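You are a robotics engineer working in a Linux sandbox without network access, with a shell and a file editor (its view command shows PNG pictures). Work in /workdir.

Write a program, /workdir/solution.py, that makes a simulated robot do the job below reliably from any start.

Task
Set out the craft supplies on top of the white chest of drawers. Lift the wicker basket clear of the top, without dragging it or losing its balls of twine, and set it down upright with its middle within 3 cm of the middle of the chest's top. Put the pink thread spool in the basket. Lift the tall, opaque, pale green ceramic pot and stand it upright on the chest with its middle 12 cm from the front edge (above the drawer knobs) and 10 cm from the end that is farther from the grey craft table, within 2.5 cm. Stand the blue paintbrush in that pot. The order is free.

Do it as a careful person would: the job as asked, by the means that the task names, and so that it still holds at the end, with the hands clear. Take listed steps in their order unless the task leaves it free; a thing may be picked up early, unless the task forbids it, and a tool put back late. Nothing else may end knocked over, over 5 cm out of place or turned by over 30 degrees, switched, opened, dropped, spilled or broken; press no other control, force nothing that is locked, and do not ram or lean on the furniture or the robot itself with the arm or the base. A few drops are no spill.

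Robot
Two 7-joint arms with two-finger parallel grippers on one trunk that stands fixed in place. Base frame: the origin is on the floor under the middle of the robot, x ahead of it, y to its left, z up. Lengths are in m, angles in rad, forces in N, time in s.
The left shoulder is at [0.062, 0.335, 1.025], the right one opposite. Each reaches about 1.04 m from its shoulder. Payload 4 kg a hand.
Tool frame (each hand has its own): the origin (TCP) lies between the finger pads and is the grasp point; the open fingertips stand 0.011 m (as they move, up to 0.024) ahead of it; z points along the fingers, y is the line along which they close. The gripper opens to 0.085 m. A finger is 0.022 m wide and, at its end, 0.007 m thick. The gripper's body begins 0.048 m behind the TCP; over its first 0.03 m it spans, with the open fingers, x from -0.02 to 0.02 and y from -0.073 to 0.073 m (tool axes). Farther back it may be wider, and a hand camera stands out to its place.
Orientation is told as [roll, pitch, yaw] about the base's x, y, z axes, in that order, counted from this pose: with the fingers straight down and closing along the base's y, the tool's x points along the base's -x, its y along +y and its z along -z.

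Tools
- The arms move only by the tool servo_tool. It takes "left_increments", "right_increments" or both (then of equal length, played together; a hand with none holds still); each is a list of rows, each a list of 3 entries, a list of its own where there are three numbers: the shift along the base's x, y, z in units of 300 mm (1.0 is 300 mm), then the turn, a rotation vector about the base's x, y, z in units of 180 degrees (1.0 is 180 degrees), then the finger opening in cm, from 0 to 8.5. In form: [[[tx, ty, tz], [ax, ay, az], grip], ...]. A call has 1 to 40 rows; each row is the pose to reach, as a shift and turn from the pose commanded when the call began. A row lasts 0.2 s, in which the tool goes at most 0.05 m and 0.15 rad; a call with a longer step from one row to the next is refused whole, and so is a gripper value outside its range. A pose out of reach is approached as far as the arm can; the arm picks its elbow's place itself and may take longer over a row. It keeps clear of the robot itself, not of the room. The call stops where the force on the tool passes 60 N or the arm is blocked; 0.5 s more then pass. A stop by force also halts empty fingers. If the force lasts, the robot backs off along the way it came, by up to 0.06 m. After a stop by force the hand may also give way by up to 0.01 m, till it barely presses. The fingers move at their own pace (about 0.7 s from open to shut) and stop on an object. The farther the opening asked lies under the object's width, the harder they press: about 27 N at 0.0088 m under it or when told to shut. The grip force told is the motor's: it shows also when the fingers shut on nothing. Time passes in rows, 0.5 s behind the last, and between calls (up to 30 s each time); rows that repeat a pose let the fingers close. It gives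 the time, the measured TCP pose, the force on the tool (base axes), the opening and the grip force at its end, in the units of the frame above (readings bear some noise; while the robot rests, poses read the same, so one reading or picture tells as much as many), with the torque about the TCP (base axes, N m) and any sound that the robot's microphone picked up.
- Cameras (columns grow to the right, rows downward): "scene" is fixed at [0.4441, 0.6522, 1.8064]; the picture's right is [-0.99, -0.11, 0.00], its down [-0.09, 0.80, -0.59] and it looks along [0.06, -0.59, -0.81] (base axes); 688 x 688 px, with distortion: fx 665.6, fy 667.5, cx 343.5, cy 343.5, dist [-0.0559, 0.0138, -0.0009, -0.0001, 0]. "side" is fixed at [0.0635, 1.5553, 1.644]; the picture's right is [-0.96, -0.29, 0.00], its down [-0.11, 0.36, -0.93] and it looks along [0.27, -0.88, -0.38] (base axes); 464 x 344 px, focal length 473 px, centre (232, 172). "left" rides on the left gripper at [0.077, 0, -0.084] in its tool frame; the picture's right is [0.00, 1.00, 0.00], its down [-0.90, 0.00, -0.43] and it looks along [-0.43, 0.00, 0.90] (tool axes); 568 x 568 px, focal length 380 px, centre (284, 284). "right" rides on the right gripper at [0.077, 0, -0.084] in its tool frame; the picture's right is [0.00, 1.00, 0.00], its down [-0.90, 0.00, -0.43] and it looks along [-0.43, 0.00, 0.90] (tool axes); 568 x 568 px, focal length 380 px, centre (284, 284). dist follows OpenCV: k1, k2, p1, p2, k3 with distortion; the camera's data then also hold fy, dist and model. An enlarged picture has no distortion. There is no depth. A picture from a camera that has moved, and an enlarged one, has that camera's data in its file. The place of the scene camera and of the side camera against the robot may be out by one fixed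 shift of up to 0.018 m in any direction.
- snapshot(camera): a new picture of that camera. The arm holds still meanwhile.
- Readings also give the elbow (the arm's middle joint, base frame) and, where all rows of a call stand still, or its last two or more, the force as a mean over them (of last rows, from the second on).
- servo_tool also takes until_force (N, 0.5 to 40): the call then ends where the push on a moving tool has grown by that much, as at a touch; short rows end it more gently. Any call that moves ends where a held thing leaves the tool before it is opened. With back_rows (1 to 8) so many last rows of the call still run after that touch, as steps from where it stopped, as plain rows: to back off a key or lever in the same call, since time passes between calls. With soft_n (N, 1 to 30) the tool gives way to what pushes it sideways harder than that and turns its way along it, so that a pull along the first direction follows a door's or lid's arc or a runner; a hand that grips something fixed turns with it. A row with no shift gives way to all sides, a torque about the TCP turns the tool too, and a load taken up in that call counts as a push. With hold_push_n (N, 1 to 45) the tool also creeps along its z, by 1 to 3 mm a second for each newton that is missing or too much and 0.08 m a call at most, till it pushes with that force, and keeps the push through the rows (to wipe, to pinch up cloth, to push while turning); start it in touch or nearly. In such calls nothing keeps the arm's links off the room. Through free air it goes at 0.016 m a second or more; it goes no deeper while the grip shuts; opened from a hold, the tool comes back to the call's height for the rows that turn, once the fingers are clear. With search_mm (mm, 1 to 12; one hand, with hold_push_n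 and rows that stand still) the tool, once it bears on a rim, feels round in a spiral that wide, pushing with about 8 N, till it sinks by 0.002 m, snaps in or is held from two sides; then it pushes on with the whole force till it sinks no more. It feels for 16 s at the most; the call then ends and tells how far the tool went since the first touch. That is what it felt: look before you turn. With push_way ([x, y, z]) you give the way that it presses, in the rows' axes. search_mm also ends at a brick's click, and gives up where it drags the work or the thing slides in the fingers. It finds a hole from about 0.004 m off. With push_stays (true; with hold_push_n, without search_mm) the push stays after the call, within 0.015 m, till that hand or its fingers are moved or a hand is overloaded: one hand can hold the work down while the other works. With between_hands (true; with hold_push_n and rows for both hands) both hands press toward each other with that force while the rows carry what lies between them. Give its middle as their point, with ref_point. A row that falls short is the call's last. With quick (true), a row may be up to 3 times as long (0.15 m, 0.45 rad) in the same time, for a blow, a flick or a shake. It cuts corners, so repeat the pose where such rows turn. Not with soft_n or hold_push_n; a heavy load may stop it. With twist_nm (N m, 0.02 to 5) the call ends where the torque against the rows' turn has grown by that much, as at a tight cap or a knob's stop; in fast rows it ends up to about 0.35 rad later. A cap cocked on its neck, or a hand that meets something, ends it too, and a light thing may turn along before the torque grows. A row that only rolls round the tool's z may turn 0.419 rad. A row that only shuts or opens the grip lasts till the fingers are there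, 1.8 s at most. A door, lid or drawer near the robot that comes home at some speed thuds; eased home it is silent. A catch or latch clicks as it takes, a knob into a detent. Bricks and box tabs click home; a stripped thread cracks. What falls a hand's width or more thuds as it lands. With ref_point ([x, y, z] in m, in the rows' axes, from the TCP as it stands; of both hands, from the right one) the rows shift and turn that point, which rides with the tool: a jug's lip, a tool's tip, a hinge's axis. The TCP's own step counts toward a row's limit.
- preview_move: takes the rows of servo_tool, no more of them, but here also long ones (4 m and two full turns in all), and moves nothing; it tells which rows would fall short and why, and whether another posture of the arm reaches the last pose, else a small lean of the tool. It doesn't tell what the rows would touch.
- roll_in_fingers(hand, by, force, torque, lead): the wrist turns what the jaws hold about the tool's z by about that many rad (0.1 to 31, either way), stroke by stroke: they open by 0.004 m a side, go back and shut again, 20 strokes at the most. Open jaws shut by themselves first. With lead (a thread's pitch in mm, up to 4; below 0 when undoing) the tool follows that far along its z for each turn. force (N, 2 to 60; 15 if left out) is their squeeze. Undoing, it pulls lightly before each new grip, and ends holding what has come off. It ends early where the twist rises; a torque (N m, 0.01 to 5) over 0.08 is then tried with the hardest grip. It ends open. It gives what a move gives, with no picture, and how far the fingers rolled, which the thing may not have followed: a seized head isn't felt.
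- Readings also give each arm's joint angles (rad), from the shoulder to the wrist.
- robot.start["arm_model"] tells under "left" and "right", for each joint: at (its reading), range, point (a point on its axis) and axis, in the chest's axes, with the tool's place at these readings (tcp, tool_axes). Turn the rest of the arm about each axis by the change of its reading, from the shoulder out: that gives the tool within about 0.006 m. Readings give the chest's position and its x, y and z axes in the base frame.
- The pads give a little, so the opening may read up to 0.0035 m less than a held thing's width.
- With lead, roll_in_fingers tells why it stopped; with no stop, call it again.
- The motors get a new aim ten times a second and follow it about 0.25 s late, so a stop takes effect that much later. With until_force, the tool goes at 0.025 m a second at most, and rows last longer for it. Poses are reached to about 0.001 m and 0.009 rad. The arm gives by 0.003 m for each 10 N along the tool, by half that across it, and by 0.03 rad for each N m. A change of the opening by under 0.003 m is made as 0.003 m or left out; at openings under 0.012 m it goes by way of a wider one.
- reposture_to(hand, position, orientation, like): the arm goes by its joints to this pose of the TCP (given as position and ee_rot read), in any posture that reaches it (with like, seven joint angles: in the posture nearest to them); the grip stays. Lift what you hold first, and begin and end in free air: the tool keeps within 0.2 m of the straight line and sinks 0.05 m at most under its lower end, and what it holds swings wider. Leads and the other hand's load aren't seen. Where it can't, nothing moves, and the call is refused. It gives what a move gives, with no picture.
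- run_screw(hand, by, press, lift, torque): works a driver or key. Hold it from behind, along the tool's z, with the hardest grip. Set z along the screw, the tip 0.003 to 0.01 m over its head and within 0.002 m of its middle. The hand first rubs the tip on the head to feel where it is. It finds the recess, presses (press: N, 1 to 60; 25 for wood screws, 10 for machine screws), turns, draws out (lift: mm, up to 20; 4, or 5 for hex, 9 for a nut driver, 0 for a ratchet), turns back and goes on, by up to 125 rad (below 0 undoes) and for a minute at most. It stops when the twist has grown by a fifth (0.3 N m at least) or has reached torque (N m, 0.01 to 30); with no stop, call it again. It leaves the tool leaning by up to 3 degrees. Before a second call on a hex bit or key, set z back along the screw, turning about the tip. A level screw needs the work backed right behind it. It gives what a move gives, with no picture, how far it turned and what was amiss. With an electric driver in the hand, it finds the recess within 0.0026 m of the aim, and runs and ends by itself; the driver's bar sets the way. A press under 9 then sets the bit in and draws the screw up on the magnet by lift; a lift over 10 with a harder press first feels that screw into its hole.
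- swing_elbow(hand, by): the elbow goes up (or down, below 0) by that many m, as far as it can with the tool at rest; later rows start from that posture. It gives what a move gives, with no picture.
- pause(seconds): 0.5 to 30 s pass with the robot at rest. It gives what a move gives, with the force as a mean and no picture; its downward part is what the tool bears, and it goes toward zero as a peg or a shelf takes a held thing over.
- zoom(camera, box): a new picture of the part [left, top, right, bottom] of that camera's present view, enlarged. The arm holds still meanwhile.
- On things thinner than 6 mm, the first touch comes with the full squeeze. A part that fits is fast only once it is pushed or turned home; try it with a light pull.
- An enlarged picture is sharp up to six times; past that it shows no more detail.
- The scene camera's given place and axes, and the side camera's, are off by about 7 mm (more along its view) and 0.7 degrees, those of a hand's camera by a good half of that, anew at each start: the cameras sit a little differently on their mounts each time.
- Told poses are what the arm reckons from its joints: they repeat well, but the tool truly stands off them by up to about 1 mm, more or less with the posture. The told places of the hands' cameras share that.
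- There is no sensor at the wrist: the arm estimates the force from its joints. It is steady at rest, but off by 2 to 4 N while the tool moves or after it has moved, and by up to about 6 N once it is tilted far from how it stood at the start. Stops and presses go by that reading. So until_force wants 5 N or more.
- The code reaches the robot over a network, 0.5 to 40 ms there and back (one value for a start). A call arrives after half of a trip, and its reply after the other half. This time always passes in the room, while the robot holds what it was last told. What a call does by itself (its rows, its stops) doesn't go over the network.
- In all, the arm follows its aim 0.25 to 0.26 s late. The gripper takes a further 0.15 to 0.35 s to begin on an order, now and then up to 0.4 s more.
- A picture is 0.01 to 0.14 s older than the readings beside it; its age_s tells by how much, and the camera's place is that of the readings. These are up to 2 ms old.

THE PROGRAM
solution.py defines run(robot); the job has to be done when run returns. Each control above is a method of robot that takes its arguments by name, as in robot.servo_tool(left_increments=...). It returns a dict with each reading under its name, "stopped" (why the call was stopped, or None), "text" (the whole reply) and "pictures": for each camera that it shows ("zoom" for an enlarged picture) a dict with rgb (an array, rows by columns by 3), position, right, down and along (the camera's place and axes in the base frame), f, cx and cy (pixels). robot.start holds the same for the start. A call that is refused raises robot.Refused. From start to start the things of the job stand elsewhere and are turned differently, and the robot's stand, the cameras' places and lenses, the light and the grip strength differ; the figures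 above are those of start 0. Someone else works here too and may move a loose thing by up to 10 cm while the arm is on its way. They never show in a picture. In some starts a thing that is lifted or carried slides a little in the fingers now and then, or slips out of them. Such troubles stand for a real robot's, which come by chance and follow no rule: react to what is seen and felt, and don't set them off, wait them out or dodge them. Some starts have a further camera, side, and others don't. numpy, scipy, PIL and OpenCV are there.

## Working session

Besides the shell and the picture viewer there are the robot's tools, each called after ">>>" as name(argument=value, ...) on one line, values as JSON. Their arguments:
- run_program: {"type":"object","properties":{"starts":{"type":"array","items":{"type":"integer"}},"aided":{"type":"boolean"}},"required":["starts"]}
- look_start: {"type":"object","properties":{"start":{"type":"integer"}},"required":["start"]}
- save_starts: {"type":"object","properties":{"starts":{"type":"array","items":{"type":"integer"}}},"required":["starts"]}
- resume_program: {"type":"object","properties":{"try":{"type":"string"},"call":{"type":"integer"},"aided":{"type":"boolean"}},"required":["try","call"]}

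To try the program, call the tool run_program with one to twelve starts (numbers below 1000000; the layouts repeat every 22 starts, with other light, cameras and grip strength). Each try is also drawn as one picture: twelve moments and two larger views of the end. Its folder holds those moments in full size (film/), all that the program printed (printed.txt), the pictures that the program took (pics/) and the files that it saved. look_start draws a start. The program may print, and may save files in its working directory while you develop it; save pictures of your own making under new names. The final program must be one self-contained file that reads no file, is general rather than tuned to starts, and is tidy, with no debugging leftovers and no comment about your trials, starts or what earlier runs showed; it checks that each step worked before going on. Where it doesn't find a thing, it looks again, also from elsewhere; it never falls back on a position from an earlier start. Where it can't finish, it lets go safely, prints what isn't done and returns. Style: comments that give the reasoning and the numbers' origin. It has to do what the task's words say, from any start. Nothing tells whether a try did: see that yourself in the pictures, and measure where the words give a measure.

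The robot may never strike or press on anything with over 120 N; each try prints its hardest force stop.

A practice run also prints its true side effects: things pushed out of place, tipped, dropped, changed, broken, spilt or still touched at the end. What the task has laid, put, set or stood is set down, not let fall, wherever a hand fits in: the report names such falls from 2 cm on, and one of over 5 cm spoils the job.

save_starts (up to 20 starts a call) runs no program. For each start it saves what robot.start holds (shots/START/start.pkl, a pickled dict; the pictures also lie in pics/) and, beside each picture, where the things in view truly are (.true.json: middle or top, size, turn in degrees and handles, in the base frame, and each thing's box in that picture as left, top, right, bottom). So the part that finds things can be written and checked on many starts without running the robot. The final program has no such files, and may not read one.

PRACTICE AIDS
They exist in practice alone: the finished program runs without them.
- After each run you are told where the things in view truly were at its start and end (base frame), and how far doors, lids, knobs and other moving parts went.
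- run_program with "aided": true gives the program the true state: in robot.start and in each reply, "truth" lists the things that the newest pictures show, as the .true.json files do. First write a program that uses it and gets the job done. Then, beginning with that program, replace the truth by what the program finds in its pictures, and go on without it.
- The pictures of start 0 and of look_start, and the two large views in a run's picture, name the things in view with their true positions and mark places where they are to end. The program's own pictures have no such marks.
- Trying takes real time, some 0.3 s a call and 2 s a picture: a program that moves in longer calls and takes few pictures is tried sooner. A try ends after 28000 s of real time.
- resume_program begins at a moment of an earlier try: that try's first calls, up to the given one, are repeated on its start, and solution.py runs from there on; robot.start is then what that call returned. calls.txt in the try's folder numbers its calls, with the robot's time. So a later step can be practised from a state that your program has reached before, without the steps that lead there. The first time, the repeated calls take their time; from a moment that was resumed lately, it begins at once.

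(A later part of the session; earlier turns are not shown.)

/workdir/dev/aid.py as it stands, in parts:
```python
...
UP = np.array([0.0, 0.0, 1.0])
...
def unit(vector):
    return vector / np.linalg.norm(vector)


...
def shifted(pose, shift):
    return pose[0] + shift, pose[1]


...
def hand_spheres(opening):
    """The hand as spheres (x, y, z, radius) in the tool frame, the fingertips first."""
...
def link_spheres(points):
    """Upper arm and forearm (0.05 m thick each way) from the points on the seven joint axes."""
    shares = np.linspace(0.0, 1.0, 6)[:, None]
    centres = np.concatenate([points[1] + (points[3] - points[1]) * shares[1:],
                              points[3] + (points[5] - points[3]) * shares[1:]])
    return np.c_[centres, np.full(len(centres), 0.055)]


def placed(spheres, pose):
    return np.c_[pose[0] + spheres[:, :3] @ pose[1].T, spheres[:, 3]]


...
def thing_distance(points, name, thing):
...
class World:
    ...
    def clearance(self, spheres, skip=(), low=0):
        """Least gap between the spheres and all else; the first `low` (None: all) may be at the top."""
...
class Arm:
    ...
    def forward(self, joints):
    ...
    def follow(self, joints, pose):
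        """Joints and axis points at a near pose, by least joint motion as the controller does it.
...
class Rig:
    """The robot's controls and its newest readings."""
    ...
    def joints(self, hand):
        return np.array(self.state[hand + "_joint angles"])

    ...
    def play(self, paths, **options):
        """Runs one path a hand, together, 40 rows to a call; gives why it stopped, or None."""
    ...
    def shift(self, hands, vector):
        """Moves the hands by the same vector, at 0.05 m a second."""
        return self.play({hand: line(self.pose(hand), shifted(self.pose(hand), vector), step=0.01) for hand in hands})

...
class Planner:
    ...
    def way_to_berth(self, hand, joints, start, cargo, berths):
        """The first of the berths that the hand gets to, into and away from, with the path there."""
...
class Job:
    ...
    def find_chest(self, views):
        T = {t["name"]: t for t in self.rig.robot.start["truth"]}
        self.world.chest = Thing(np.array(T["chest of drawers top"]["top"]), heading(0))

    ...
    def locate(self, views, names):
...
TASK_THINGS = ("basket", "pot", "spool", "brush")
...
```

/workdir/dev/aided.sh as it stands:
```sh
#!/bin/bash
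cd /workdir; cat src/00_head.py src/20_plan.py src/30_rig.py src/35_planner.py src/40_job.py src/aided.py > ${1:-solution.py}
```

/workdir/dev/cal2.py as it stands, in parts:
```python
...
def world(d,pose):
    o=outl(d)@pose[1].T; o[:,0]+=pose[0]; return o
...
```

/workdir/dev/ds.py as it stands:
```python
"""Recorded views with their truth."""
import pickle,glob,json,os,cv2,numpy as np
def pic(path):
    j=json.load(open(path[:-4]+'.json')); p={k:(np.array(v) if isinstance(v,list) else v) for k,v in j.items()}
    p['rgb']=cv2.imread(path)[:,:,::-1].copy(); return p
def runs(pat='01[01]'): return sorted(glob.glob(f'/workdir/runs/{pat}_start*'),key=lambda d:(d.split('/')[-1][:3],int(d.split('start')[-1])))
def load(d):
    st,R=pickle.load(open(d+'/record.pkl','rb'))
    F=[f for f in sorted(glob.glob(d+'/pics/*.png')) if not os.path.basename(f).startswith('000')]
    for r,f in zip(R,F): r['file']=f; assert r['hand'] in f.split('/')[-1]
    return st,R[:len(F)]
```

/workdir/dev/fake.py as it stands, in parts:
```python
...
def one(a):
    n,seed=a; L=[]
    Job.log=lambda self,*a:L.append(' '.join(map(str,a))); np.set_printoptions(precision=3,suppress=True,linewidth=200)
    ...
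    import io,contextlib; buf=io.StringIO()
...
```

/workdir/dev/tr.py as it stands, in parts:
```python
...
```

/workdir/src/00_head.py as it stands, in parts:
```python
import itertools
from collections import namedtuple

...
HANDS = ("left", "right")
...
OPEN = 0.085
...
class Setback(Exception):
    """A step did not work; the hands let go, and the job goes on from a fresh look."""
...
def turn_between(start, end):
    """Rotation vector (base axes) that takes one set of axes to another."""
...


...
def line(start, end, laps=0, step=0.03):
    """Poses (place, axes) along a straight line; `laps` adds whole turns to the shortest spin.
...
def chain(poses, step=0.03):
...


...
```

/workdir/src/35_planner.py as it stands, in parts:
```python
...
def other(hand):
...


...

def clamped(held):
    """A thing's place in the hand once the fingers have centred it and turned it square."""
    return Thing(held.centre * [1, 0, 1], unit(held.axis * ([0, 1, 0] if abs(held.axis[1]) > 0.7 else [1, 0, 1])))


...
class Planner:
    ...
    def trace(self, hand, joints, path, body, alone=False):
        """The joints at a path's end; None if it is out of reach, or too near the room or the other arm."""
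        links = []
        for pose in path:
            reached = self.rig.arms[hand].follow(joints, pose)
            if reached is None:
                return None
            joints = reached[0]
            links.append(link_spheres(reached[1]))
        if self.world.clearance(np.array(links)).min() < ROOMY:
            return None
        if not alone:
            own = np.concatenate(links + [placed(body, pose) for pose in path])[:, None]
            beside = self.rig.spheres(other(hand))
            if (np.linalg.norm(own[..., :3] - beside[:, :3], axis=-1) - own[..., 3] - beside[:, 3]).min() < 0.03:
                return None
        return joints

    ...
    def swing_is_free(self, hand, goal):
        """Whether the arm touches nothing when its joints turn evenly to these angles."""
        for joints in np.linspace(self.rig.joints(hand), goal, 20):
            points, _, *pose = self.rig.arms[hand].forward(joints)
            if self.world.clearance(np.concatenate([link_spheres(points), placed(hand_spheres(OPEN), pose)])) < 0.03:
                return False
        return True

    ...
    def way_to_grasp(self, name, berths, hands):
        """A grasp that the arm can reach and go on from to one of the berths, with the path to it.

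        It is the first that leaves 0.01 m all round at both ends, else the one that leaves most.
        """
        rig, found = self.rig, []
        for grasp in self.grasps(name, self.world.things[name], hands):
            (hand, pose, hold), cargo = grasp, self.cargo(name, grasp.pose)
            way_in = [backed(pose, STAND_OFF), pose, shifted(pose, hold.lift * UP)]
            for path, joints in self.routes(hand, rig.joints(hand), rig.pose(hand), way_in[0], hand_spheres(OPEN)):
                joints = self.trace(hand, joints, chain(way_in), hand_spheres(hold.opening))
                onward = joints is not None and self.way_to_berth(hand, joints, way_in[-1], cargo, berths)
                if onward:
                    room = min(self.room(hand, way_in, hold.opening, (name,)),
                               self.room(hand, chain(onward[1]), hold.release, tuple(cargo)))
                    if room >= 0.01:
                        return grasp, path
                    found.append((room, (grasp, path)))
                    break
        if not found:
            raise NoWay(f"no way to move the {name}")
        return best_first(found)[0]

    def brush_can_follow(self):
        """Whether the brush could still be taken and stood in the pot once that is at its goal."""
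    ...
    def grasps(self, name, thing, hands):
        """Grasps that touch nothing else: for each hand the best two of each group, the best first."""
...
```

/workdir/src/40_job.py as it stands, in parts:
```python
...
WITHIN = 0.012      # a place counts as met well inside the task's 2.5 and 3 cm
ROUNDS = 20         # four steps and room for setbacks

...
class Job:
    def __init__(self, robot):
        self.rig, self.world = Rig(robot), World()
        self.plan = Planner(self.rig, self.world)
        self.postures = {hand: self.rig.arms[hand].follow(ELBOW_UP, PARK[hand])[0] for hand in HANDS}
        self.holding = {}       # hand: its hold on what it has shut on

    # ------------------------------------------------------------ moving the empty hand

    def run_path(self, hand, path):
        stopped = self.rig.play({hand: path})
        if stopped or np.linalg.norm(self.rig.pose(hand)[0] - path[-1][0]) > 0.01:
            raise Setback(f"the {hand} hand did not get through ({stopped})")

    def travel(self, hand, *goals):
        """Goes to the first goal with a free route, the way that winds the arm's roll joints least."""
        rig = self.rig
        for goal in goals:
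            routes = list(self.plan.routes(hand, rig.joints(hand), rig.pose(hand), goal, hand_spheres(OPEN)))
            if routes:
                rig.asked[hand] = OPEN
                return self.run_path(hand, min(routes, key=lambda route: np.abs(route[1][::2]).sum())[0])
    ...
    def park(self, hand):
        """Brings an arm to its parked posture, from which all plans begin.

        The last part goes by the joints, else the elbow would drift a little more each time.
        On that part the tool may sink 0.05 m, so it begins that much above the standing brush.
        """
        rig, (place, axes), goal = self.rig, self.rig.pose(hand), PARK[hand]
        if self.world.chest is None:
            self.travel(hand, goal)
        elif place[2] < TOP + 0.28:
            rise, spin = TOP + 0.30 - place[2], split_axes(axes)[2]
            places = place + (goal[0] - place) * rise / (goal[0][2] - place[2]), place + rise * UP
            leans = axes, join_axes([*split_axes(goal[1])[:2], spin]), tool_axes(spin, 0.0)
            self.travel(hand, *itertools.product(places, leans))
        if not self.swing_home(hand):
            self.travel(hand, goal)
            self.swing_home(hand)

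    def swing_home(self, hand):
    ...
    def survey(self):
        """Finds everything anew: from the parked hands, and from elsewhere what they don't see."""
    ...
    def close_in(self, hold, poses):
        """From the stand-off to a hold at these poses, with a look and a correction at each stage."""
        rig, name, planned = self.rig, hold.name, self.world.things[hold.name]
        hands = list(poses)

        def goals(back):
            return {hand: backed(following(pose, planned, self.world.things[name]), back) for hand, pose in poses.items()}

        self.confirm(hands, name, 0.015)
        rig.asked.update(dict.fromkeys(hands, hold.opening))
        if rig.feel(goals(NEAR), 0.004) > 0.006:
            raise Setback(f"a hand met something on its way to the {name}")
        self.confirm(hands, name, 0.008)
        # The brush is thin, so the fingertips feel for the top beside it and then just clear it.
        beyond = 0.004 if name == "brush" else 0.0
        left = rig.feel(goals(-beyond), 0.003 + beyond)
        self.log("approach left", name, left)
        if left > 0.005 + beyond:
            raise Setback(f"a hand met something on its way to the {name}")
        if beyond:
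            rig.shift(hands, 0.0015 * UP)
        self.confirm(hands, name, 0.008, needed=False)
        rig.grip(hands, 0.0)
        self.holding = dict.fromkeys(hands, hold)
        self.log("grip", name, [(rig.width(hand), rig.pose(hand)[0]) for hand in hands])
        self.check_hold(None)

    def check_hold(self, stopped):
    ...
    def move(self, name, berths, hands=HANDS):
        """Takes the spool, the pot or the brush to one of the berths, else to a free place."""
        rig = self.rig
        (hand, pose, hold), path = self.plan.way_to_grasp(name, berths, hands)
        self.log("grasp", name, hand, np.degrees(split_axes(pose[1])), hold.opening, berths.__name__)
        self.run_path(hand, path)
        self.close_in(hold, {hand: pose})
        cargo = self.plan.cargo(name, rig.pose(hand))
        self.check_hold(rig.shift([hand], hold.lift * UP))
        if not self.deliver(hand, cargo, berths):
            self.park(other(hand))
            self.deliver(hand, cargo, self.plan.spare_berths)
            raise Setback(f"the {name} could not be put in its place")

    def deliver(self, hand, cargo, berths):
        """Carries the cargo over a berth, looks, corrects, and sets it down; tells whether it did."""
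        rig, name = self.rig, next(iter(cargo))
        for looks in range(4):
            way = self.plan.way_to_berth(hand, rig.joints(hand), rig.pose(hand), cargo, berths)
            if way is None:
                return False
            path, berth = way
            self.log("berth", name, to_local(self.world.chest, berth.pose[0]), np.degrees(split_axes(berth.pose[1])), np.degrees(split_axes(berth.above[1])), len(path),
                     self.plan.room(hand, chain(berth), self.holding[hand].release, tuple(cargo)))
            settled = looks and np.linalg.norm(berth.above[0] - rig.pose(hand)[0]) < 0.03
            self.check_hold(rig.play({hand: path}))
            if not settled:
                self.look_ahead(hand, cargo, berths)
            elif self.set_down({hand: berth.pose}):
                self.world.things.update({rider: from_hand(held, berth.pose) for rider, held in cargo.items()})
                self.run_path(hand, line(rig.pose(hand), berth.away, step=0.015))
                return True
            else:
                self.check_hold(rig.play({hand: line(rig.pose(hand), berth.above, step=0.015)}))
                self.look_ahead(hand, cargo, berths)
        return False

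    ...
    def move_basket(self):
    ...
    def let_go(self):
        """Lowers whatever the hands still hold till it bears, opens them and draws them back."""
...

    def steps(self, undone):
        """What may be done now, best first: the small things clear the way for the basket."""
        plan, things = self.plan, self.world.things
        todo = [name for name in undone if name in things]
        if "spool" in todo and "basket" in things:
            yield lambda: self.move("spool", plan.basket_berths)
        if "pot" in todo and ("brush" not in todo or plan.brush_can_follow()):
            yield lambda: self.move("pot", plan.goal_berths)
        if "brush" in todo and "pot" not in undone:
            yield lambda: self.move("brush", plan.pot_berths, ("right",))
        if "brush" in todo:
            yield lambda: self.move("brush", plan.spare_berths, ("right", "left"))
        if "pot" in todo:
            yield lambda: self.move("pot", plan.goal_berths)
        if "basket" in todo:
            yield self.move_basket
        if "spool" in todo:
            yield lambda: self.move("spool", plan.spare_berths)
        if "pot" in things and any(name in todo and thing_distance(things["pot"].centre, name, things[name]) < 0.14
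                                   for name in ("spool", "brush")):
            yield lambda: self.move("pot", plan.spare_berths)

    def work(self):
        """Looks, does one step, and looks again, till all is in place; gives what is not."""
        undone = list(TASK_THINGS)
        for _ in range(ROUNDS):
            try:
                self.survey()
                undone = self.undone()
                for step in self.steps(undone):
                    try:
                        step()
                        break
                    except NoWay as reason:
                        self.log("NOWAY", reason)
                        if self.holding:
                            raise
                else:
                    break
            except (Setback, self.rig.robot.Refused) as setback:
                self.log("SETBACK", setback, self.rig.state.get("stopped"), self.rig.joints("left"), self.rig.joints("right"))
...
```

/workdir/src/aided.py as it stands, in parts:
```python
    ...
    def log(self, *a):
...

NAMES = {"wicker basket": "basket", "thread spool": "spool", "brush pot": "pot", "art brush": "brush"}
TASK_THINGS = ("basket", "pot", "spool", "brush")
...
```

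```bash
cd /workdir; grep -v "^\[[0-9.]*\] look" runs/014_start27/log.txt | cut -c1-300 | head -32; echo; grep -v "^\[[0-9.]*\] look" runs/014_start35/log.txt | cut -c1-260 | sed -n 12,40p; tail -14 runs/014_start27/calls.txt | cut -c1-200
```

```text
[17.6] grasp spool left [ 24.0416 -24.0416  45.    ] 0.055 basket_berths
[28.8] approach left spool 0.0007998648883728844
[30.6] grip spool [(0.0276, array([0.6193, 0.2351, 0.8979]))]
[31.8] berth spool [0.1357 0.3617 0.0464] [ 24.025 -24.025  45.   ] [ 32.1278 -32.1278  45.    ] 12 0.010629185862545102
[35.0] berth spool [0.1357 0.3617 0.0464] [ 24.025 -24.025  45.   ] [ 32.1278 -32.1278  45.    ] 3 0.010629185862545102
[43.0] set down early by -0.0003641380402467295 [([1.1, 0.9, -0.2], 0.0276)]
[54.3] grasp pot left [  0. -40.   0.] 0.085 goal_berths
[63.2] approach left pot 0.0008306623862917294
[65.3] grip pot [(0.0725, array([0.5469, 0.3067, 0.9506]))]
[66.6] berth pot [-0.1051 -0.2999  0.0906] [-28.1979 -28.1979 -45.    ] [-28.1979 -28.1979 -45.    ] 23 0.02
[71.8] held pot [-0.0008 -0.0004  0.0006] -47.0 0 [-0.0039  0.006   1.    ]
[71.8] berth pot [-0.1051 -0.2999  0.0906] [-28.1979 -28.1979 -45.    ] [-28.1979 -28.1979 -45.    ] 3 0.02
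[75.6] set down early by 0.00013814160159632272 [([0.4, 1.8, -1.3], 0.0725)]
[84.9] grasp brush right [-12.9904   7.5     60.    ] 0.024 pot_berths
[94.8] approach left brush 0.004609024672777215
[97.3] grip brush [(0.0093, array([ 0.539 , -0.0681,  0.8868]))]
[98.6] berth brush [-0.1004 -0.3066  0.1466] [ 17.4054 -58.1143  12.2661] [ 17.4054 -58.1143  12.2661] 26 0.016548078600242707
[106.5] SETBACK the carry was stopped (stopped in row 26 (right hand): the arm was blocked (upper arm on something outside); the commanded pose is now the measured one) stopped in row 26 (right hand): the arm was blocked (upper arm on something outside); the commanded pose is now the measured one [ 
[119.7] SETBACK no free way for the right hand None [ 0.044 -0.229 -0.012  1.157 -0.089  1.567  0.113] [-1.269  0.136 -1.18   2.409  0.703 -0.4   -0.429]
[125.4] SETBACK no free way for the right hand stopped in row 3 (right hand): the arm was blocked (upper arm on something outside); the commanded pose is now the measured one [ 0.044 -0.23  -0.012  1.159 -0.089  1.566  0.113] [-2.258  0.374 -2.224  2.447  0.848 -0.049 -0.492]
[125.4] SETBACK no free way for the right hand stopped in row 3 (right hand): the arm was blocked (upper arm on something outside); the commanded pose is now the measured one [ 0.044 -0.23  -0.012  1.159 -0.089  1.566  0.113] [-2.258  0.374 -2.224  2.447  0.848 -0.049 -0.492]
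[125.4] SETBACK no free way for the right hand stopped in row 3 (right hand): the arm was blocked (upper arm on something outside); the commanded pose is now the measured one [ 0.044 -0.23  -0.012  1.159 -0.089  1.566  0.113] [-2.258  0.374 -2.224  2.447  0.848 -0.049 -0.492]
[125.4] SETBACK no free way for the right hand stopped in row 3 (right hand): the arm was blocked (upper arm on something outside); the commanded pose is now the measured one [ 0.044 -0.23  -0.012  1.159 -0.089  1.566  0.113] [-2.258  0.374 -2.224  2.447  0.848 -0.049 -0.492]
[125.4] SETBACK no free way for the right hand stopped in row 3 (right hand): the arm was blocked (upper arm on something outside); the commanded pose is now the measured one [ 0.044 -0.23  -0.012  1.159 -0.089  1.566  0.113] [-2.258  0.374 -2.224  2.447  0.848 -0.049 -0.492]
[125.4] SETBACK no free way for the right hand stopped in row 3 (right hand): the arm was blocked (upper arm on something outside); the commanded pose is now the measured one [ 0.044 -0.23  -0.012  1.159 -0.089  1.566  0.113] [-2.258  0.374 -2.224  2.447  0.848 -0.049 -0.492]
[125.4] SETBACK no free way for the right hand stopped in row 3 (right hand): the arm was blocked (upper arm on something outside); the commanded pose is now the measured one [ 0.044 -0.23  -0.012  1.159 -0.089  1.566  0.113] [-2.258  0.374 -2.224  2.447  0.848 -0.049 -0.492]
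[125.4] SETBACK no free way for the right hand stopped in row 3 (right hand): the arm was blocked (upper arm on something outside); the commanded pose is now the measured one [ 0.044 -0.23  -0.012  1.159 -0.089  1.566  0.113] [-2.258  0.374 -2.224  2.447  0.848 -0.049 -0.492]
[125.4] SETBACK no free way for the right hand stopped in row 3 (right hand): the arm was blocked (upper arm on something outside); the commanded pose is now the measured one [ 0.044 -0.23  -0.012  1.159 -0.089  1.566  0.113] [-2.258  0.374 -2.224  2.447  0.848 -0.049 -0.492]
[125.4] SETBACK no free way for the right hand stopped in row 3 (right hand): the arm was blocked (upper arm on something outside); the commanded pose is now the measured one [ 0.044 -0.23  -0.012  1.159 -0.089  1.566  0.113] [-2.258  0.374 -2.224  2.447  0.848 -0.049 -0.492]
[125.4] SETBACK no free way for the right hand stopped in row 3 (right hand): the arm was blocked (upper arm on something outside); the commanded pose is now the measured one [ 0.044 -0.23  -0.012  1.159 -0.089  1.566  0.113] [-2.258  0.374 -2.224  2.447  0.848 -0.049 -0.492]
[125.4] SETBACK no free way for the right hand stopped in row 3 (right hand): the arm was blocked (upper arm on something outside); the commanded pose is now the measured one [ 0.044 -0.23  -0.012  1.159 -0.089  1.566  0.113] [-2.258  0.374 -2.224  2.447  0.848 -0.049 -0.492]
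[125.4] SETBACK no free way for the right hand stopped in row 3 (right hand): the arm was blocked (upper arm on something outside); the commanded pose is now the measured one [ 0.044 -0.23  -0.012  1.159 -0.089  1.566  0.113] [-2.258  0.374 -2.224  2.447  0.848 -0.049 -0.492]

[71.6] berth pot [-0.1051 -0.2999  0.09  ] [-28.3601 -28.3601 -45.    ] [-28.3601 -28.3601 -45.    ] 3 0.02
[75.3] set down early by -0.00015772983046286743 [([0.2, 1.3, 0.5], 0.0737)]
[85.1] grasp brush right [-11.2329   4.3119 -21.    ] 0.024 pot_berths
[97.7] approach left brush 0.0046123481594499425
[99.9] grip brush [(0.0, array([ 0.6456, -0.2061,  0.8921]))]
[99.9] SETBACK the right hand has no hold on the brush None [ 0.066 -0.227  0.003  1.155 -0.082  1.569  0.113] [ 0.276  0.915 -0.044  0.935  0.202  1.424 -0.717]
[111.3] grasp brush right [-11.2329   4.3119 -21.    ] 0.024 pot_berths
[124.1] approach left brush 0.004304406339951495
[126.4] grip brush [(0.0084, array([ 0.6432, -0.2117,  0.8883]))]
[127.7] berth brush [-0.0995 -0.3009  0.1525] [-45.1995 -59.9826 -35.1922] [-45.1995 -59.9826 -35.1922] 19 0.02
[136.4] held brush [-0.0001 -0.0008 -0.0005] -27.0 80 [ 0.2246 -0.1324  0.9654]
[136.4] berth brush [-0.0995 -0.3009  0.1525] [-45.1995 -59.9826 -35.1922] [-45.1995 -59.9826 -35.1922] 3 0.02
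[143.9] set down early by -0.010037738632172947 [([0.7, 0.2, 1.6], 0.0)]
[143.9] SETBACK the right hand has no hold on the brush stopped in row 30 (right hand): the held thing left the tool; the commanded pose is now the measured one [ 0.082  0.616 -0.206  1.173 -0.96   0.993  1.48 ] [ 0.953  0.663  0.511  2.103  1.712  0.906 -2.72
[163.7] basket [ -6.8723 -30.081    2.0337] 0.045
[177.2] approach left basket 0.0006480740698408346
[179.3] grip basket [(0.008, array([0.7899, 0.3388, 0.9779])), (0.008, array([ 0.7903, -0.0107,  0.9776]))]
[186.8] set down early by 0.002250964879614393 [([-0.8, 3.3, 0.0], 0.008), ([0.1, -3.4, -1.9], 0.008)]
60 91.5 s snapshot
61 91.5 s snapshot
62 94.8 s servo_tool
63 95.5 s servo_tool
64 95.5 s snapshot
65 95.5 s snapshot
66 97.3 s servo_tool
67 98.6 s servo_tool
68 106.5 s servo_tool
69 113.3 s servo_tool
70 115.0 s servo_tool
71 119.7 s servo_tool
72 124.1 s servo_tool
73 125.4 s servo_tool
```

View /workdir/runs/014_start27/film.png

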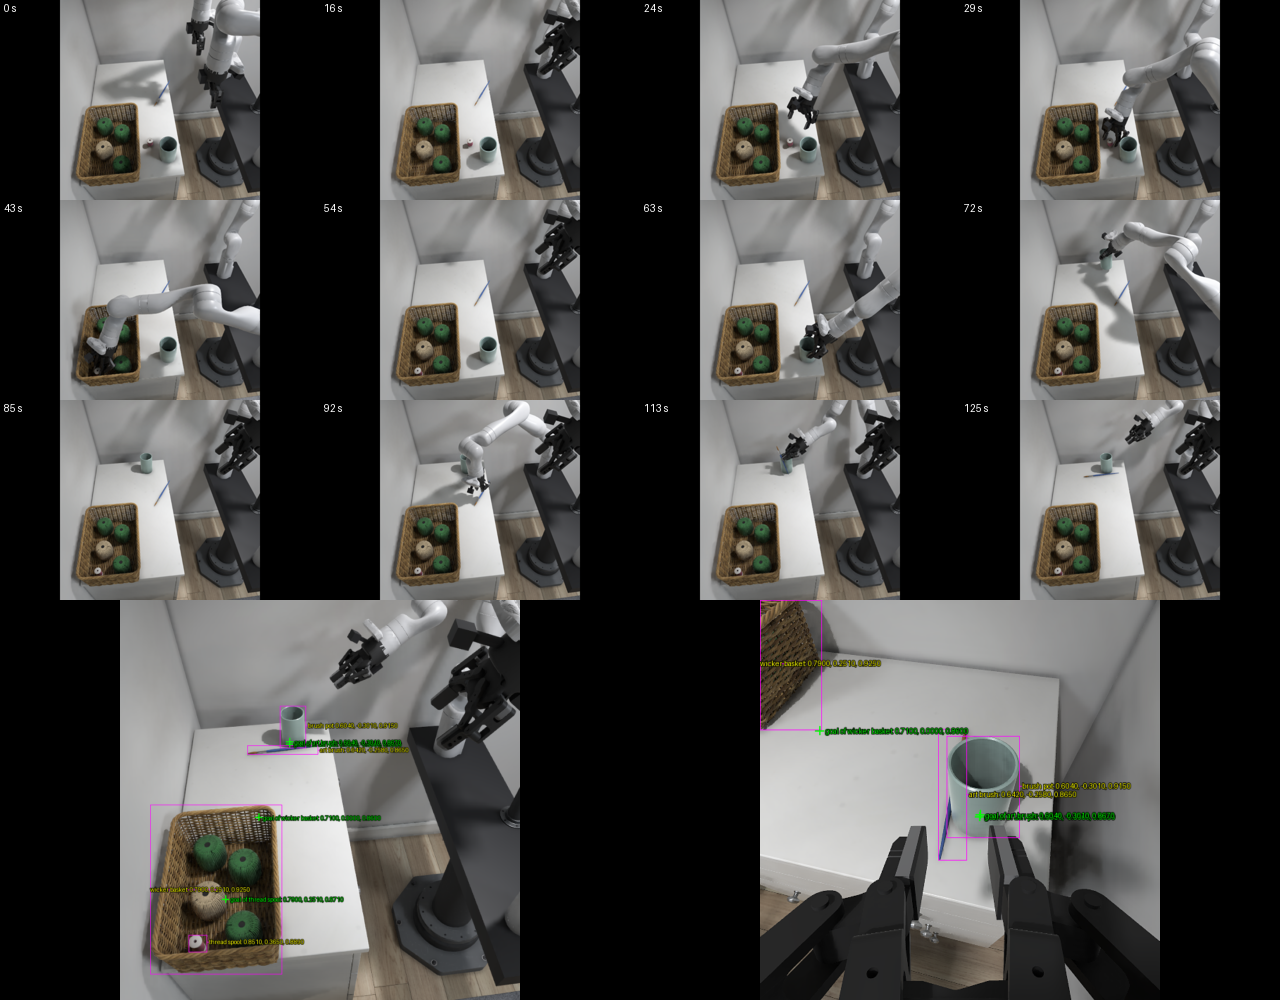

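```bash
cd /workdir; grep "carry was stopped" runs/014_start27/log.txt | head -1 | cut -c290-; cat > dev/t4.py <<'EOF'
import sys; sys.path.insert(0,'/workdir/dev')
from aid import *
from ds import *
np.set_printoptions(precision=3,suppress=True,linewidth=200)
st,R=load('/workdir/runs/014_start27')
class Rb: start=st
job=Job(Rb); rig,world,plan=job.rig,job.world,job.plan
job.find_chest(None)
r=[r for r in R if r['tag']=='confirm brush'][-1]; rig.state=dict(r['state']); job.tag=''
job.locate([q['truth'] for q in R if q['tag']=='survey'][-3:],TASK_THINGS)
A=rig.arms['right']; q=rig.joints('right'); print(q,A.range.T)
cargo=plan.cargo('brush',rig.pose('right')); p=shifted(rig.pose('right'),.03*UP); q=A.follow(q,p)[0]
path,berth=plan.way_to_berth('right',q,p,cargo,plan.pot_berths)
for pose in path:
    q,P=A.follow(q,pose); sp=P[5]-P[1]
    print(q,'elbow',P[3],'span %.3f'%np.linalg.norm(sp),'sw %.0f'%np.degrees(np.arccos(unit(np.cross(sp,P[3]-P[1]))@unit(np.cross(sp,UP)))),pose[0])
EOF
bash dev/aided.sh dev/aid.py; python dev/t4.py; rm -f log.txt
```

```text
ured one [ 0.044 -0.23  -0.012  1.157 -0.087  1.567  0.113] [-1.223  0.241 -1.388  2.011  0.309  0.044 -0.11 ]
[ 0.429  0.895 -0.311  1.052  0.34   1.478  0.311] [[-3.054 -2.199 -3.054  0.035 -3.054 -2.042 -3.054]
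 [ 3.054  2.199  3.054  2.531  3.054  2.042  3.054]]
[ 0.406  0.861 -0.303  1.018  0.311  1.538  0.278] elbow [ 0.354 -0.21   1.301] span 0.643 sw 15 [ 0.543 -0.08   0.916]
[ 0.379  0.854 -0.29   1.026  0.288  1.53   0.232] elbow [ 0.356 -0.218  1.303] span 0.642 sw 14 [ 0.547 -0.092  0.916]
[ 0.353  0.849 -0.277  1.032  0.265  1.525  0.187] elbow [ 0.357 -0.226  1.304] span 0.641 sw 13 [ 0.551 -0.104  0.916]
[ 0.328  0.846 -0.264  1.035  0.242  1.522  0.143] elbow [ 0.359 -0.234  1.305] span 0.640 sw 13 [ 0.555 -0.116  0.916]
[ 0.303  0.844 -0.25   1.036  0.219  1.521  0.099] elbow [ 0.361 -0.242  1.305] span 0.640 sw 12 [ 0.559 -0.128  0.916]
[ 0.278  0.844 -0.236  1.033  0.196  1.523  0.056] elbow [ 0.363 -0.249  1.305] span 0.641 sw 12 [ 0.563 -0.14   0.916]
[ 0.254  0.846 -0.221  1.028  0.173  1.528  0.012] elbow [ 0.365 -0.256  1.305] span 0.642 sw 11 [ 0.567 -0.152  0.916]
[ 0.231  0.849 -0.206  1.02   0.15   1.535 -0.031] elbow [ 0.368 -0.263  1.304] span 0.643 sw 10 [ 0.571 -0.163  0.916]
[ 0.207  0.854 -0.191  1.008  0.128  1.544 -0.074] elbow [ 0.371 -0.27   1.302] span 0.645 sw 10 [ 0.575 -0.175  0.916]
[ 0.185  0.861 -0.176  0.994  0.106  1.557 -0.118] elbow [ 0.374 -0.277  1.3  ] span 0.648 sw 9 [ 0.579 -0.187  0.916]
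[ 0.169  0.756 -0.186  1.122  0.106  1.426 -0.123] elbow [ 0.344 -0.287  1.332] span 0.624 sw 9 [ 0.579 -0.187  0.935]
[ 0.152  0.657 -0.195  1.238  0.105  1.3   -0.126] elbow [ 0.314 -0.297  1.359] span 0.601 sw 8 [ 0.579 -0.187  0.954]
[ 0.135  0.563 -0.205  1.344  0.102  1.176 -0.127] elbow [ 0.282 -0.305  1.381] span 0.578 sw 8 [ 0.579 -0.187  0.973]
[ 0.118  0.475 -0.214  1.444  0.098  1.055 -0.126] elbow [ 0.251 -0.313  1.4  ] span 0.555 sw 7 [ 0.579 -0.187  0.991]
[ 0.099  0.392 -0.222  1.538  0.091  0.933 -0.122] elbow [ 0.219 -0.32   1.414] span 0.532 sw 6 [ 0.579 -0.187  1.01 ]
[ 0.079  0.315 -0.231  1.627  0.081  0.81  -0.115] elbow [ 0.189 -0.325  1.425] span 0.510 sw 5 [ 0.579 -0.187  1.029]
[ 0.059  0.243 -0.24   1.712  0.066  0.686 -0.103] elbow [ 0.16  -0.33   1.434] span 0.487 sw 4 [ 0.579 -0.187  1.048]
[ 0.036  0.177 -0.249  1.793  0.045  0.559 -0.084] elbow [ 0.133 -0.333  1.439] span 0.465 sw 3 [ 0.579 -0.187  1.066]
[ 0.011  0.119 -0.261  1.871  0.012  0.429 -0.054] elbow [ 0.108 -0.335  1.443] span 0.443 sw 2 [ 0.579 -0.187  1.085]
[-0.02   0.068 -0.28   1.945 -0.048  0.295  0.003] elbow [ 0.087 -0.336  1.445] span 0.422 sw 2 [ 0.579 -0.187  1.104]
[-0.068  0.027 -0.317  2.014 -0.197  0.158  0.149] elbow [ 0.069 -0.336  1.445] span 0.402 sw 1 [ 0.579 -0.187  1.123]
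[ 0.082 -0.011 -0.158  2.084 -1.293  0.047  1.239] elbow [ 0.055 -0.336  1.446] span 0.382 sw 0 [ 0.579 -0.187  1.141]
[ 0.05  -0.001 -0.076  2.079 -1.482  0.144  1.486] elbow [ 0.059 -0.335  1.446] span 0.383 sw 0 [ 0.589 -0.217  1.141]
[-0.004  0.016 -0.021  2.061 -1.47   0.239  1.528] elbow [ 0.066 -0.335  1.446] span 0.389 sw 0 [ 0.6   -0.247  1.141]
[-0.057  0.04   0.031  2.035 -1.452  0.331  1.56 ] elbow [ 0.077 -0.336  1.445] span 0.397 sw 0 [ 0.61  -0.277  1.141]
[-0.108  0.071  0.077  2.002 -1.431  0.418  1.584] elbow [ 0.09  -0.339  1.444] span 0.407 sw 0 [ 0.62  -0.307  1.141]
```

```bash
cd /workdir; for d in runs/014_start*; do echo -n "${d##*start} "; grep -E "grasp brush|grip brush|berth brush" $d/log.txt | sed 's/array//; s/  */ /g' | awk '{printf "%s | ", substr($0, index($0,$2), 75)}' | cut -c1-260; echo; done; python - <<'EOF'
import sys; sys.path.insert(0,'/workdir/dev')
from ds import *
np.set_printoptions(precision=2,suppress=True,linewidth=200)
for d in runs('014'):
    st,R=load(d)
    q=[(r['state'][h+'_joint angles'][5],r['tag'],h) for r in R for h in ('left','right')]
    print(d[-2:],min(q),min(r['state']['right_elbow'][1] for r in R),[np.array(r['state']['right_joint angles']) for r in R if r['tag']=='above pot'][:1])
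EOF
```

```text
25 grasp brush right [ 7.7256 12.8575 -31. ] 0.024 pot_berths | grip brush [(0.0091, ([ 0.5832, -0.1591, 0.8859]))] | berth brush [-0.1022 -0.3049 0.1459] [-23.3548 -55.6189 -24.7064] [-23.3548 | berth brush [-0.1022 -0.3049 0.1459] [-23.3548 -55.6189 -24.7064] [

26 grasp brush right [ 8.3879 -12.4356 -146. ] 0.024 pot_berths | grip brush [(0.0091, ([ 0.6261, -0.1283, 0.8874]))] | berth brush [-0.1026 -0.3047 0.1473] [-52.2103 -29.3131 -60.5037] [-52.2103 | berth brush [-0.1026 -0.3047 0.1473] [-52.2103 -29.3131 -60.5037]

27 grasp brush right [-12.9904 7.5 60. ] 0.024 pot_berths | grip brush [(0.0093, ([ 0.539 , -0.0681, 0.8868]))] | berth brush [-0.1004 -0.3066 0.1466] [ 17.4054 -58.1143 12.2661] [ 17.4054  | 

28 grasp brush right [ 14.4189 4.1346 -74. ] 0.024 pot_berths | grip brush [(0.0091, ([ 0.6513, -0.1716, 0.8872]))] | berth brush [-0.1025 -0.3028 0.1471] [-52.1674 -29.2685 -60.5163] [-52.1674 | berth brush [-0.1025 -0.3028 0.1471] [-52.1674 -29.2685 -60.5163] [

29 grasp brush right [ -2.6047 -14.7721 170. ] 0.024 pot_berths | grip brush [(0.0092, ([ 0.5767, -0.2045, 0.8871]))] | berth brush [-0.1145 -0.3077 0.1466] [-53.9405 -28.859 -69.1286] [-53.9405  | berth brush [-0.1145 -0.3077 0.1466] [-53.9405 -28.859 -69.1286] 

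30 grasp brush right [ -9.2705 -28.5317 -18. ] 0.024 pot_berths | grip brush [(0.0088, ([ 0.5848, -0.2154, 0.8878]))] | berth brush [-0.1047 -0.3067 0.1538] [-84.034 -63.1951 -55.1273] [-84.034 - | berth brush [-0.1047 -0.3067 0.1538] [-84.034 -63.1951 -55.1273] 

31 grasp brush right [ 0. -0. -31.] 0.024 pot_berths | grip brush [(0.0092, ([0.6303, 0.0146, 0.8841]))] | berth brush [-0.097 -0.3026 0.1517] [-45.0967 -59.7757 -35.2163] [-45.0967  | berth brush [-0.097 -0.3026 0.1517] [-45.0967 -59.7757 -35.2163] [-45.0967  | 

32 grasp brush right [ -3.8823 -14.4889 165. ] 0.024 pot_berths | grip brush [(0.0093, ([ 0.527 , -0.1653, 0.8882]))] | berth brush [-0.116 -0.3068 0.147 ] [-54.1226 -29.0218 -69.0797] [-54.1226  | berth brush [-0.116 -0.3068 0.147 ] [-54.1226 -29.0218 -69.0797] 

33 grasp brush right [-27.6151 -11.7219 -67. ] 0.024 pot_berths | grip brush [(0.0088, ([ 0.5342, -0.2309, 0.8877]))] | berth brush [-0.1057 -0.3036 0.1531] [-84.0346 -63.1957 -55.1272] [-84.0346 | berth brush [-0.1057 -0.3036 0.1531] [-84.0346 -63.1957 -55.1272]

34 grasp brush right [ -4.6353 -14.2658 162. ] 0.024 pot_berths | grip brush [(0.0092, ([ 0.5476, -0.1825, 0.8874]))] | berth brush [-0.1147 -0.3065 0.1468] [-54.3496 -29.2247 -69.0192] [-54.3496 | berth brush [-0.1147 -0.3065 0.1468] [-54.3496 -29.2247 -69.0192]

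35 grasp brush right [-11.2329 4.3119 -21. ] 0.024 pot_berths | grip brush [(0.0, ([ 0.6456, -0.2061, 0.8921]))] | grasp brush right [-11.2329 4.3119 -21. ] 0.024 pot_berths | grip brush [(0.0084, ([ 0.6432, -0.2117, 0.8883]))] | berth brush [-0.0995 -0.3009 0.15

36 grasp brush right [ 14.9794 -0.785 -93. ] 0.024 pot_berths | grip brush [(0.0084, ([ 0.6964, -0.1066, 0.8853]))] | berth brush [-0.0926 -0.2899 0.1583] [-44.3536 -80.2633 158.5137] [-44.3536 | berth brush [-0.0926 -0.2899 0.1583] [-44.3536 -80.2633 158.5137] [

25 (-0.037, 'confirm pot', 'left') -0.343 [array([ 0.78,  0.13,  0.45,  1.94,  1.28,  0.61, -1.73])]
26 (0.003, 'confirm pot', 'left') -0.3431 [array([ 0.51,  0.57,  0.05,  1.25,  1.04,  1.4 , -1.77])]
27 (-0.037, 'confirm pot', 'left') -0.3422 []
28 (-0.012, 'confirm pot', 'left') -0.3429 [array([ 1.01,  0.42,  0.6 ,  1.58,  0.86,  1.27, -1.8 ])]
29 (0.03, 'confirm pot', 'left') -0.3432 [array([ 1.01,  0.68,  0.96,  1.34,  0.55,  1.12, -1.64])]
30 (-0.016, 'confirm pot', 'left') -0.3428 [array([ 0.62,  0.74,  0.03,  1.85,  1.74,  1.75, -2.62])]
31 (0.145, 'confirm spool', 'left') -0.3443 [array([ 0.85,  0.44,  0.5 ,  1.79,  1.48,  0.88, -2.1 ])]
32 (-0.012, 'confirm pot', 'left') -0.3442 [array([ 0.94,  0.49,  0.59,  1.5 ,  0.85,  1.25, -1.91])]
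33 (0.019, 'confirm pot', 'left') -0.3421 [array([ 0.61,  0.74,  0.01,  1.84,  1.74,  1.77, -2.62])]
34 (0.052, 'confirm pot', 'left') -0.344 [array([ 0.96,  0.5 ,  0.63,  1.5 ,  0.84,  1.24, -1.9 ])]
35 (-0.031, 'confirm pot', 'left') -0.3449 [array([ 1.  ,  0.35,  0.58,  1.94,  1.5 ,  0.93, -2.16])]
36 (-0.04, 'confirm pot', 'left') -0.344 [array([0.83, 0.37, 0.23, 2.24, 1.93, 1.31, 0.59])]
```

```bash
cd /workdir; cp -r src src_v3; python - <<'EOF'
import re
def sub(f,a,b):
    s=open(f).read(); assert s.count(a)==1,(f,a,s.count(a)); open(f,'w').write(s.replace(a,b))
P='src/35_planner.py'; J='src/40_job.py'; A='src/20_plan.py'
sub(A,'''    """Upper arm and forearm (0.05 m thick each way) from the points on the seven joint axes."""''',
'''    """Upper arm and forearm from the points on the seven joint axes; the elbow is thickest."""''')
sub(A,'''    return np.c_[centres, np.full(len(centres), 0.055)]''','''    return np.c_[centres, [0.055] * 4 + [0.075] + [0.055] * 5]''')
sub(P,'''        """The joints at a path's end; None if it is out of reach, or too near the room or the other arm."""
        links = []
        for pose in path:
            reached = self.rig.arms[hand].follow(joints, pose)
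            if reached is None:
                return None''','''        """The joints at a path's end; None if it is out of reach, or too near the room or the other arm.

        A joint that has to turn three times as fast as the tool means that the wrist is nearly
        straight; there the controller would swing the elbow out instead.
        """
        links = []
        for pose in path:
            reached = self.rig.arms[hand].follow(joints, pose)
            if reached is None or np.abs(reached[0] - joints).max() > 0.33:
                return None''')
sub(P,'''        It is the first that leaves 0.01 m all round at both ends, else the one that leaves most.
        """
        rig, found = self.rig, []
        for grasp in self.grasps(name, self.world.things[name], hands):
''','''        It is the first that leaves 0.01 m all round at both ends, else the one that leaves most.
        A rolled hold on the brush is shallow, so it is not trusted for the high carry to the pot.
        """
        rig, found = self.rig, []
        for grasp in self.grasps(name, self.world.things[name], hands):
            if berths == self.pot_berths and is_rolled(grasp.pose):
                continue
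''')
sub(P,'''def clamped(held):''','''def is_rolled(pose):
    """Whether one finger stands higher than the other."""
    return abs(pose[1][2, 1]) > 0.1


def clamped(held):''')
sub(J,'''        if beyond:
            rig.shift(hands, 0.0015 * UP)''','''        if beyond:
            # Closing takes the tips 1 mm forward, but the lower finger of a rolled hand 1.6 mm up.
            rig.shift(hands, (-0.0005 if is_rolled(poses[hands[0]]) else 0.0015) * UP)''')
sub(J,'''    # ------------------------------------------------------------ moving the empty hand

    def run_path(self, hand, path):
        stopped = self.rig.play({hand: path})
        if stopped or np.linalg.norm(self.rig.pose(hand)[0] - path[-1][0]) > 0.01:
            raise Setback(f"the {hand} hand did not get through ({stopped})")
''','''    # ------------------------------------------------------------ moving a hand

    def run_path(self, hand, path):
        """Follows a path; a hand that does not get through goes back the way it came."""
        rig = self.rig
        path = [rig.pose(hand), *path]
        stopped = rig.play({hand: path[1:]})
        self.check_hold(None)
        misses = [np.linalg.norm(rig.pose(hand)[0] - place) + 0.2 * np.linalg.norm(turn_between(rig.pose(hand)[1], axes))
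                  for place, axes in path]
        if stopped or misses[-1] > 0.02:
            rig.play({hand: chain([rig.pose(hand), *path[max(np.argmin(misses) - 1, 0)::-1]], step=0.04)})
            raise Setback(f"the {hand} hand did not get through ({stopped})")
''')
sub(J,'''            self.check_hold(rig.play({hand: path}))''','''            self.run_path(hand, path)''')
sub(J,'''                self.check_hold(rig.play({hand: line(rig.pose(hand), berth.above, step=0.015)}))''','''                self.run_path(hand, line(rig.pose(hand), berth.above, step=0.015))''')
sub(J,'''            self.travel(hand, *itertools.product(places, leans))
        if not self.swing_home(hand):''','''            with contextlib.suppress(NoWay):
                self.travel(hand, *itertools.product(places, leans))
        if not self.swing_home(hand):''')
sub('src/00_head.py','import itertools\nfrom collections import namedtuple','import contextlib\nimport itertools\nfrom collections import Counter, namedtuple')
sub(P,'''        """Whether the arm touches nothing when its joints turn evenly to these angles."""
        for joints in np.linspace(self.rig.joints(hand), goal, 20):
            points, _, *pose = self.rig.arms[hand].forward(joints)
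            if self.world.clearance(np.concatenate([link_spheres(points), placed(hand_spheres(OPEN), pose)])) < 0.03:
                return False
        return True''','''        """Whether the arm keeps 0.03 m off all else, or comes no nearer, as its joints turn evenly to these."""
        gaps = []
        for joints in np.linspace(self.rig.joints(hand), goal, 20):
            points, _, *pose = self.rig.arms[hand].forward(joints)
            gaps.append(self.world.clearance(np.concatenate([link_spheres(points), placed(hand_spheres(OPEN), pose)])))
        return min(gaps) >= min(0.03, gaps[0] - 0.002)''')
s=open(J).read(); i=s.index('    def steps(self, undone):')
s=s[:i]+'''    def steps(self, undone):
        """What may be done now, as (name, berths, hands), best first: the small things clear the basket's way."""
        plan, things = self.plan, self.world.things
        todo = [name for name in undone if name in things]
        if "spool" in todo and "basket" in things:
            yield "spool", plan.basket_berths, HANDS
        if "pot" in todo and ("brush" not in todo or plan.brush_can_follow()):
            yield "pot", plan.goal_berths, HANDS
        if "brush" in todo and "pot" not in undone:
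            yield "brush", plan.pot_berths, ("right",)
        if "brush" in todo:
            yield "brush", plan.spare_berths, ("right", "left")
        if "pot" in todo:
            yield "pot", plan.goal_berths, HANDS
        if "basket" in todo:
            yield "basket", None, HANDS
        if "spool" in todo:
            yield "spool", plan.spare_berths, HANDS
        if "pot" in things and any(name in todo and thing_distance(things["pot"].centre, name, things[name]) < 0.14
                                   for name in ("spool", "brush")):
            yield "pot", plan.spare_berths, HANDS

    def do_next(self, undone):
        """Does the first step for which there is a way; tells whether there was one."""
        for step in self.steps(undone):
            if self.tries[step] < TRIES:
                self.tries[step] += 1
                try:
                    self.move_basket() if step[0] == "basket" else self.move(*step)
                    return True
                except NoWay as reason:
                    self.log("NOWAY", reason)
                    if self.holding:
                        raise
                    self.tries[step] -= 1
        return False

    def work(self):
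        """Looks, does one step, and looks again, till all is in place; gives what is not."""
        undone = list(TASK_THINGS)
        for _ in range(ROUNDS):
            try:
                self.survey()
                undone = self.undone()
                if not self.do_next(undone):
                    break
            except (Setback, self.rig.robot.Refused) as setback:
                self.log("SETBACK", setback, self.rig.state.get("stopped"), self.rig.joints("left"), self.rig.joints("right"))
                print(f"Setback: {setback}.")
                self.let_go()
        return undone
'''
s=s.replace('''ROUNDS = 20         # four steps and room for setbacks''','''TRIES = 6           # of one step, so that a step that keeps failing does not hold up the rest
ROUNDS = 30         # four steps and room for setbacks''').replace('''on what it has shut on
''','''on what it has shut on
        self.tries = Counter()
''')
open(J,'w').write(s)
s=open('src/aided.py').read()
s=s.replace('''NAMES = {''','''_play = Rig.play
def _logged(self, paths, **options):
    want = {}
    for hand, path in paths.items():
        q, big = self.joints(hand), 0
        for pose in path:
            r = self.arms[hand].follow(q, pose)
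            if r is None: break
            big, q = max(big, np.abs(r[0] - q).max()), r[0]
        else: want[hand] = q, big, r[1][3]
    stopped = _play(self, paths, **options)
    for hand, (q, big, elbow) in want.items():
        miss = np.linalg.norm(self.arms[hand].forward(self.joints(hand))[0][3] - elbow)
        if not stopped and miss > 0.015:
            with open("log.txt", "a") as f: print("ELBOW", hand, round(miss, 3), "step", round(big, 2), q.round(2), self.joints(hand), file=f)
    return stopped
if __name__ != "aid": Rig.play = _logged

NAMES = {''')
open('src/aided.py','w').write(s)
EOF
bash dev/aided.sh dev/aid.py; time python dev/fake.py "range(22)" "[0]" | cut -c1-200
```

```text
0 0 None undone=[] t=161 cpu=3 sw=26 spl>ba 013 013 pol>go 02 02 brr>po 015 015 ba 
1 0 None undone=[] t=199 cpu=9 sw=24 spl>ba 008 008 brr>sp 02 02 pol>go 02 02 brr>po 013 013 ba 
2 0 None undone=[] t=167 cpu=4 sw=30 spl>ba 013 013 pol>go 02 02 brr>po 015 015 ba 
3 0 None undone=[] t=155 cpu=2 sw=15 spl>ba 012 012 pol>go 02 02 brr>po 015 015 ba 
4 0 None undone=[] t=161 cpu=4 sw=22 spl>ba 008 008 pol>go 02 02 brr>po 015 015 ba 
5 0 None undone=[] t=157 cpu=5 sw=30 spl>ba 010 010 pol>go 02 02 brr>po 014 014 ba 
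6 0 None undone=[] t=155 cpu=2 sw=26 spl>ba 014 014 pol>go 02 02 brr>po 015 015 ba 
7 0 None undone=[] t=163 cpu=7 sw=38 spl>ba 007 007 pol>go 02 02 brr>po 015 015 ba 
8 0 None undone=[] t=153 cpu=2 sw=17 spl>ba 010 010 pol>go 02 02 brr>po 012 012 ba 
9 0 None undone=[] t=159 cpu=4 sw=20 spl>ba 008 008 pol>go 02 02 brr>po 02 02 ba 
10 0 None undone=[] t=168 cpu=3 sw=23 spl>ba 012 012 pol>go 02 02 brr>po 013 013 ba 
11 0 None undone=[] t=154 cpu=3 sw=17 spl>ba 012 012 pol>go 02 02 brr>po 015 015 ba 
12 0 None undone=[] t=167 cpu=3 sw=25 spl>ba 012 012 pol>go 02 02 brr>po 013 013 ba 
13 0 None undone=[] t=192 cpu=5 sw=33 spl>ba 010 010 brr>sp 02 02 pol>go 02 02 brr>po 014 014 ba 
14 0 None undone=[] t=165 cpu=14 sw=16 spl>ba 014 014 pol>go 02 02 brr>po 012 012 ba 
15 0 None undone=[] t=159 cpu=5 sw=36 spl>ba 008 008 pol>go 02 02 brr>po 015 015 ba 
16 0 None undone=[] t=152 cpu=4 sw=30 spl>ba 007 007 pol>go 02 02 brr>po 02 02 ba 
17 0 None undone=[] t=158 cpu=3 sw=33 spl>ba 010 010 pol>go 02 02 brr>po 014 014 ba 
18 0 None undone=[] t=189 cpu=5 sw=32 spl>ba 010 010 brr>sp 02 02 pol>go 02 02 brr>po 014 014 ba 
19 0 None undone=[] t=157 cpu=2 sw=20 spl>ba 012 012 pol>go 02 02 brr>po 015 015 ba 
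20 0 None undone=[] t=158 cpu=5 sw=31 spl>ba 006 006 pol>go 02 02 brr>po 015 015 ba 
21 0 None undone=[] t=167 cpu=3 sw=40 spl>ba 014 014 pol>go 02 02 brr>po 015 015 ba 
real	0m50.422s
user	1m38.066s
sys	0m0.323s
```

```bash
cd /workdir; nohup python dev/fake.py "range(22)" "[1,2,-1,-3]" > dev/fake1.out 2>&1 &
cd /workdir; python - <<'EOF'
import sys; sys.path.insert(0,'dev')
from ds import *
rows=[]
for d,k in (('014_start26',0),('014_start30',-1),('014_start33',2)):
    st,R=load('runs/'+d)
    S=[i for i,r in enumerate(R) if r['tag']=='survey' and r['hand']=='left']
    rows.append(np.hstack([cv2.resize(cv2.imread(R[S[k]+j]['file']),(568,568)) for j in range(3)]))
cv2.imwrite('dev/a.jpg',np.vstack(rows),[1,92])
EOF
```

```text
(no output)
```

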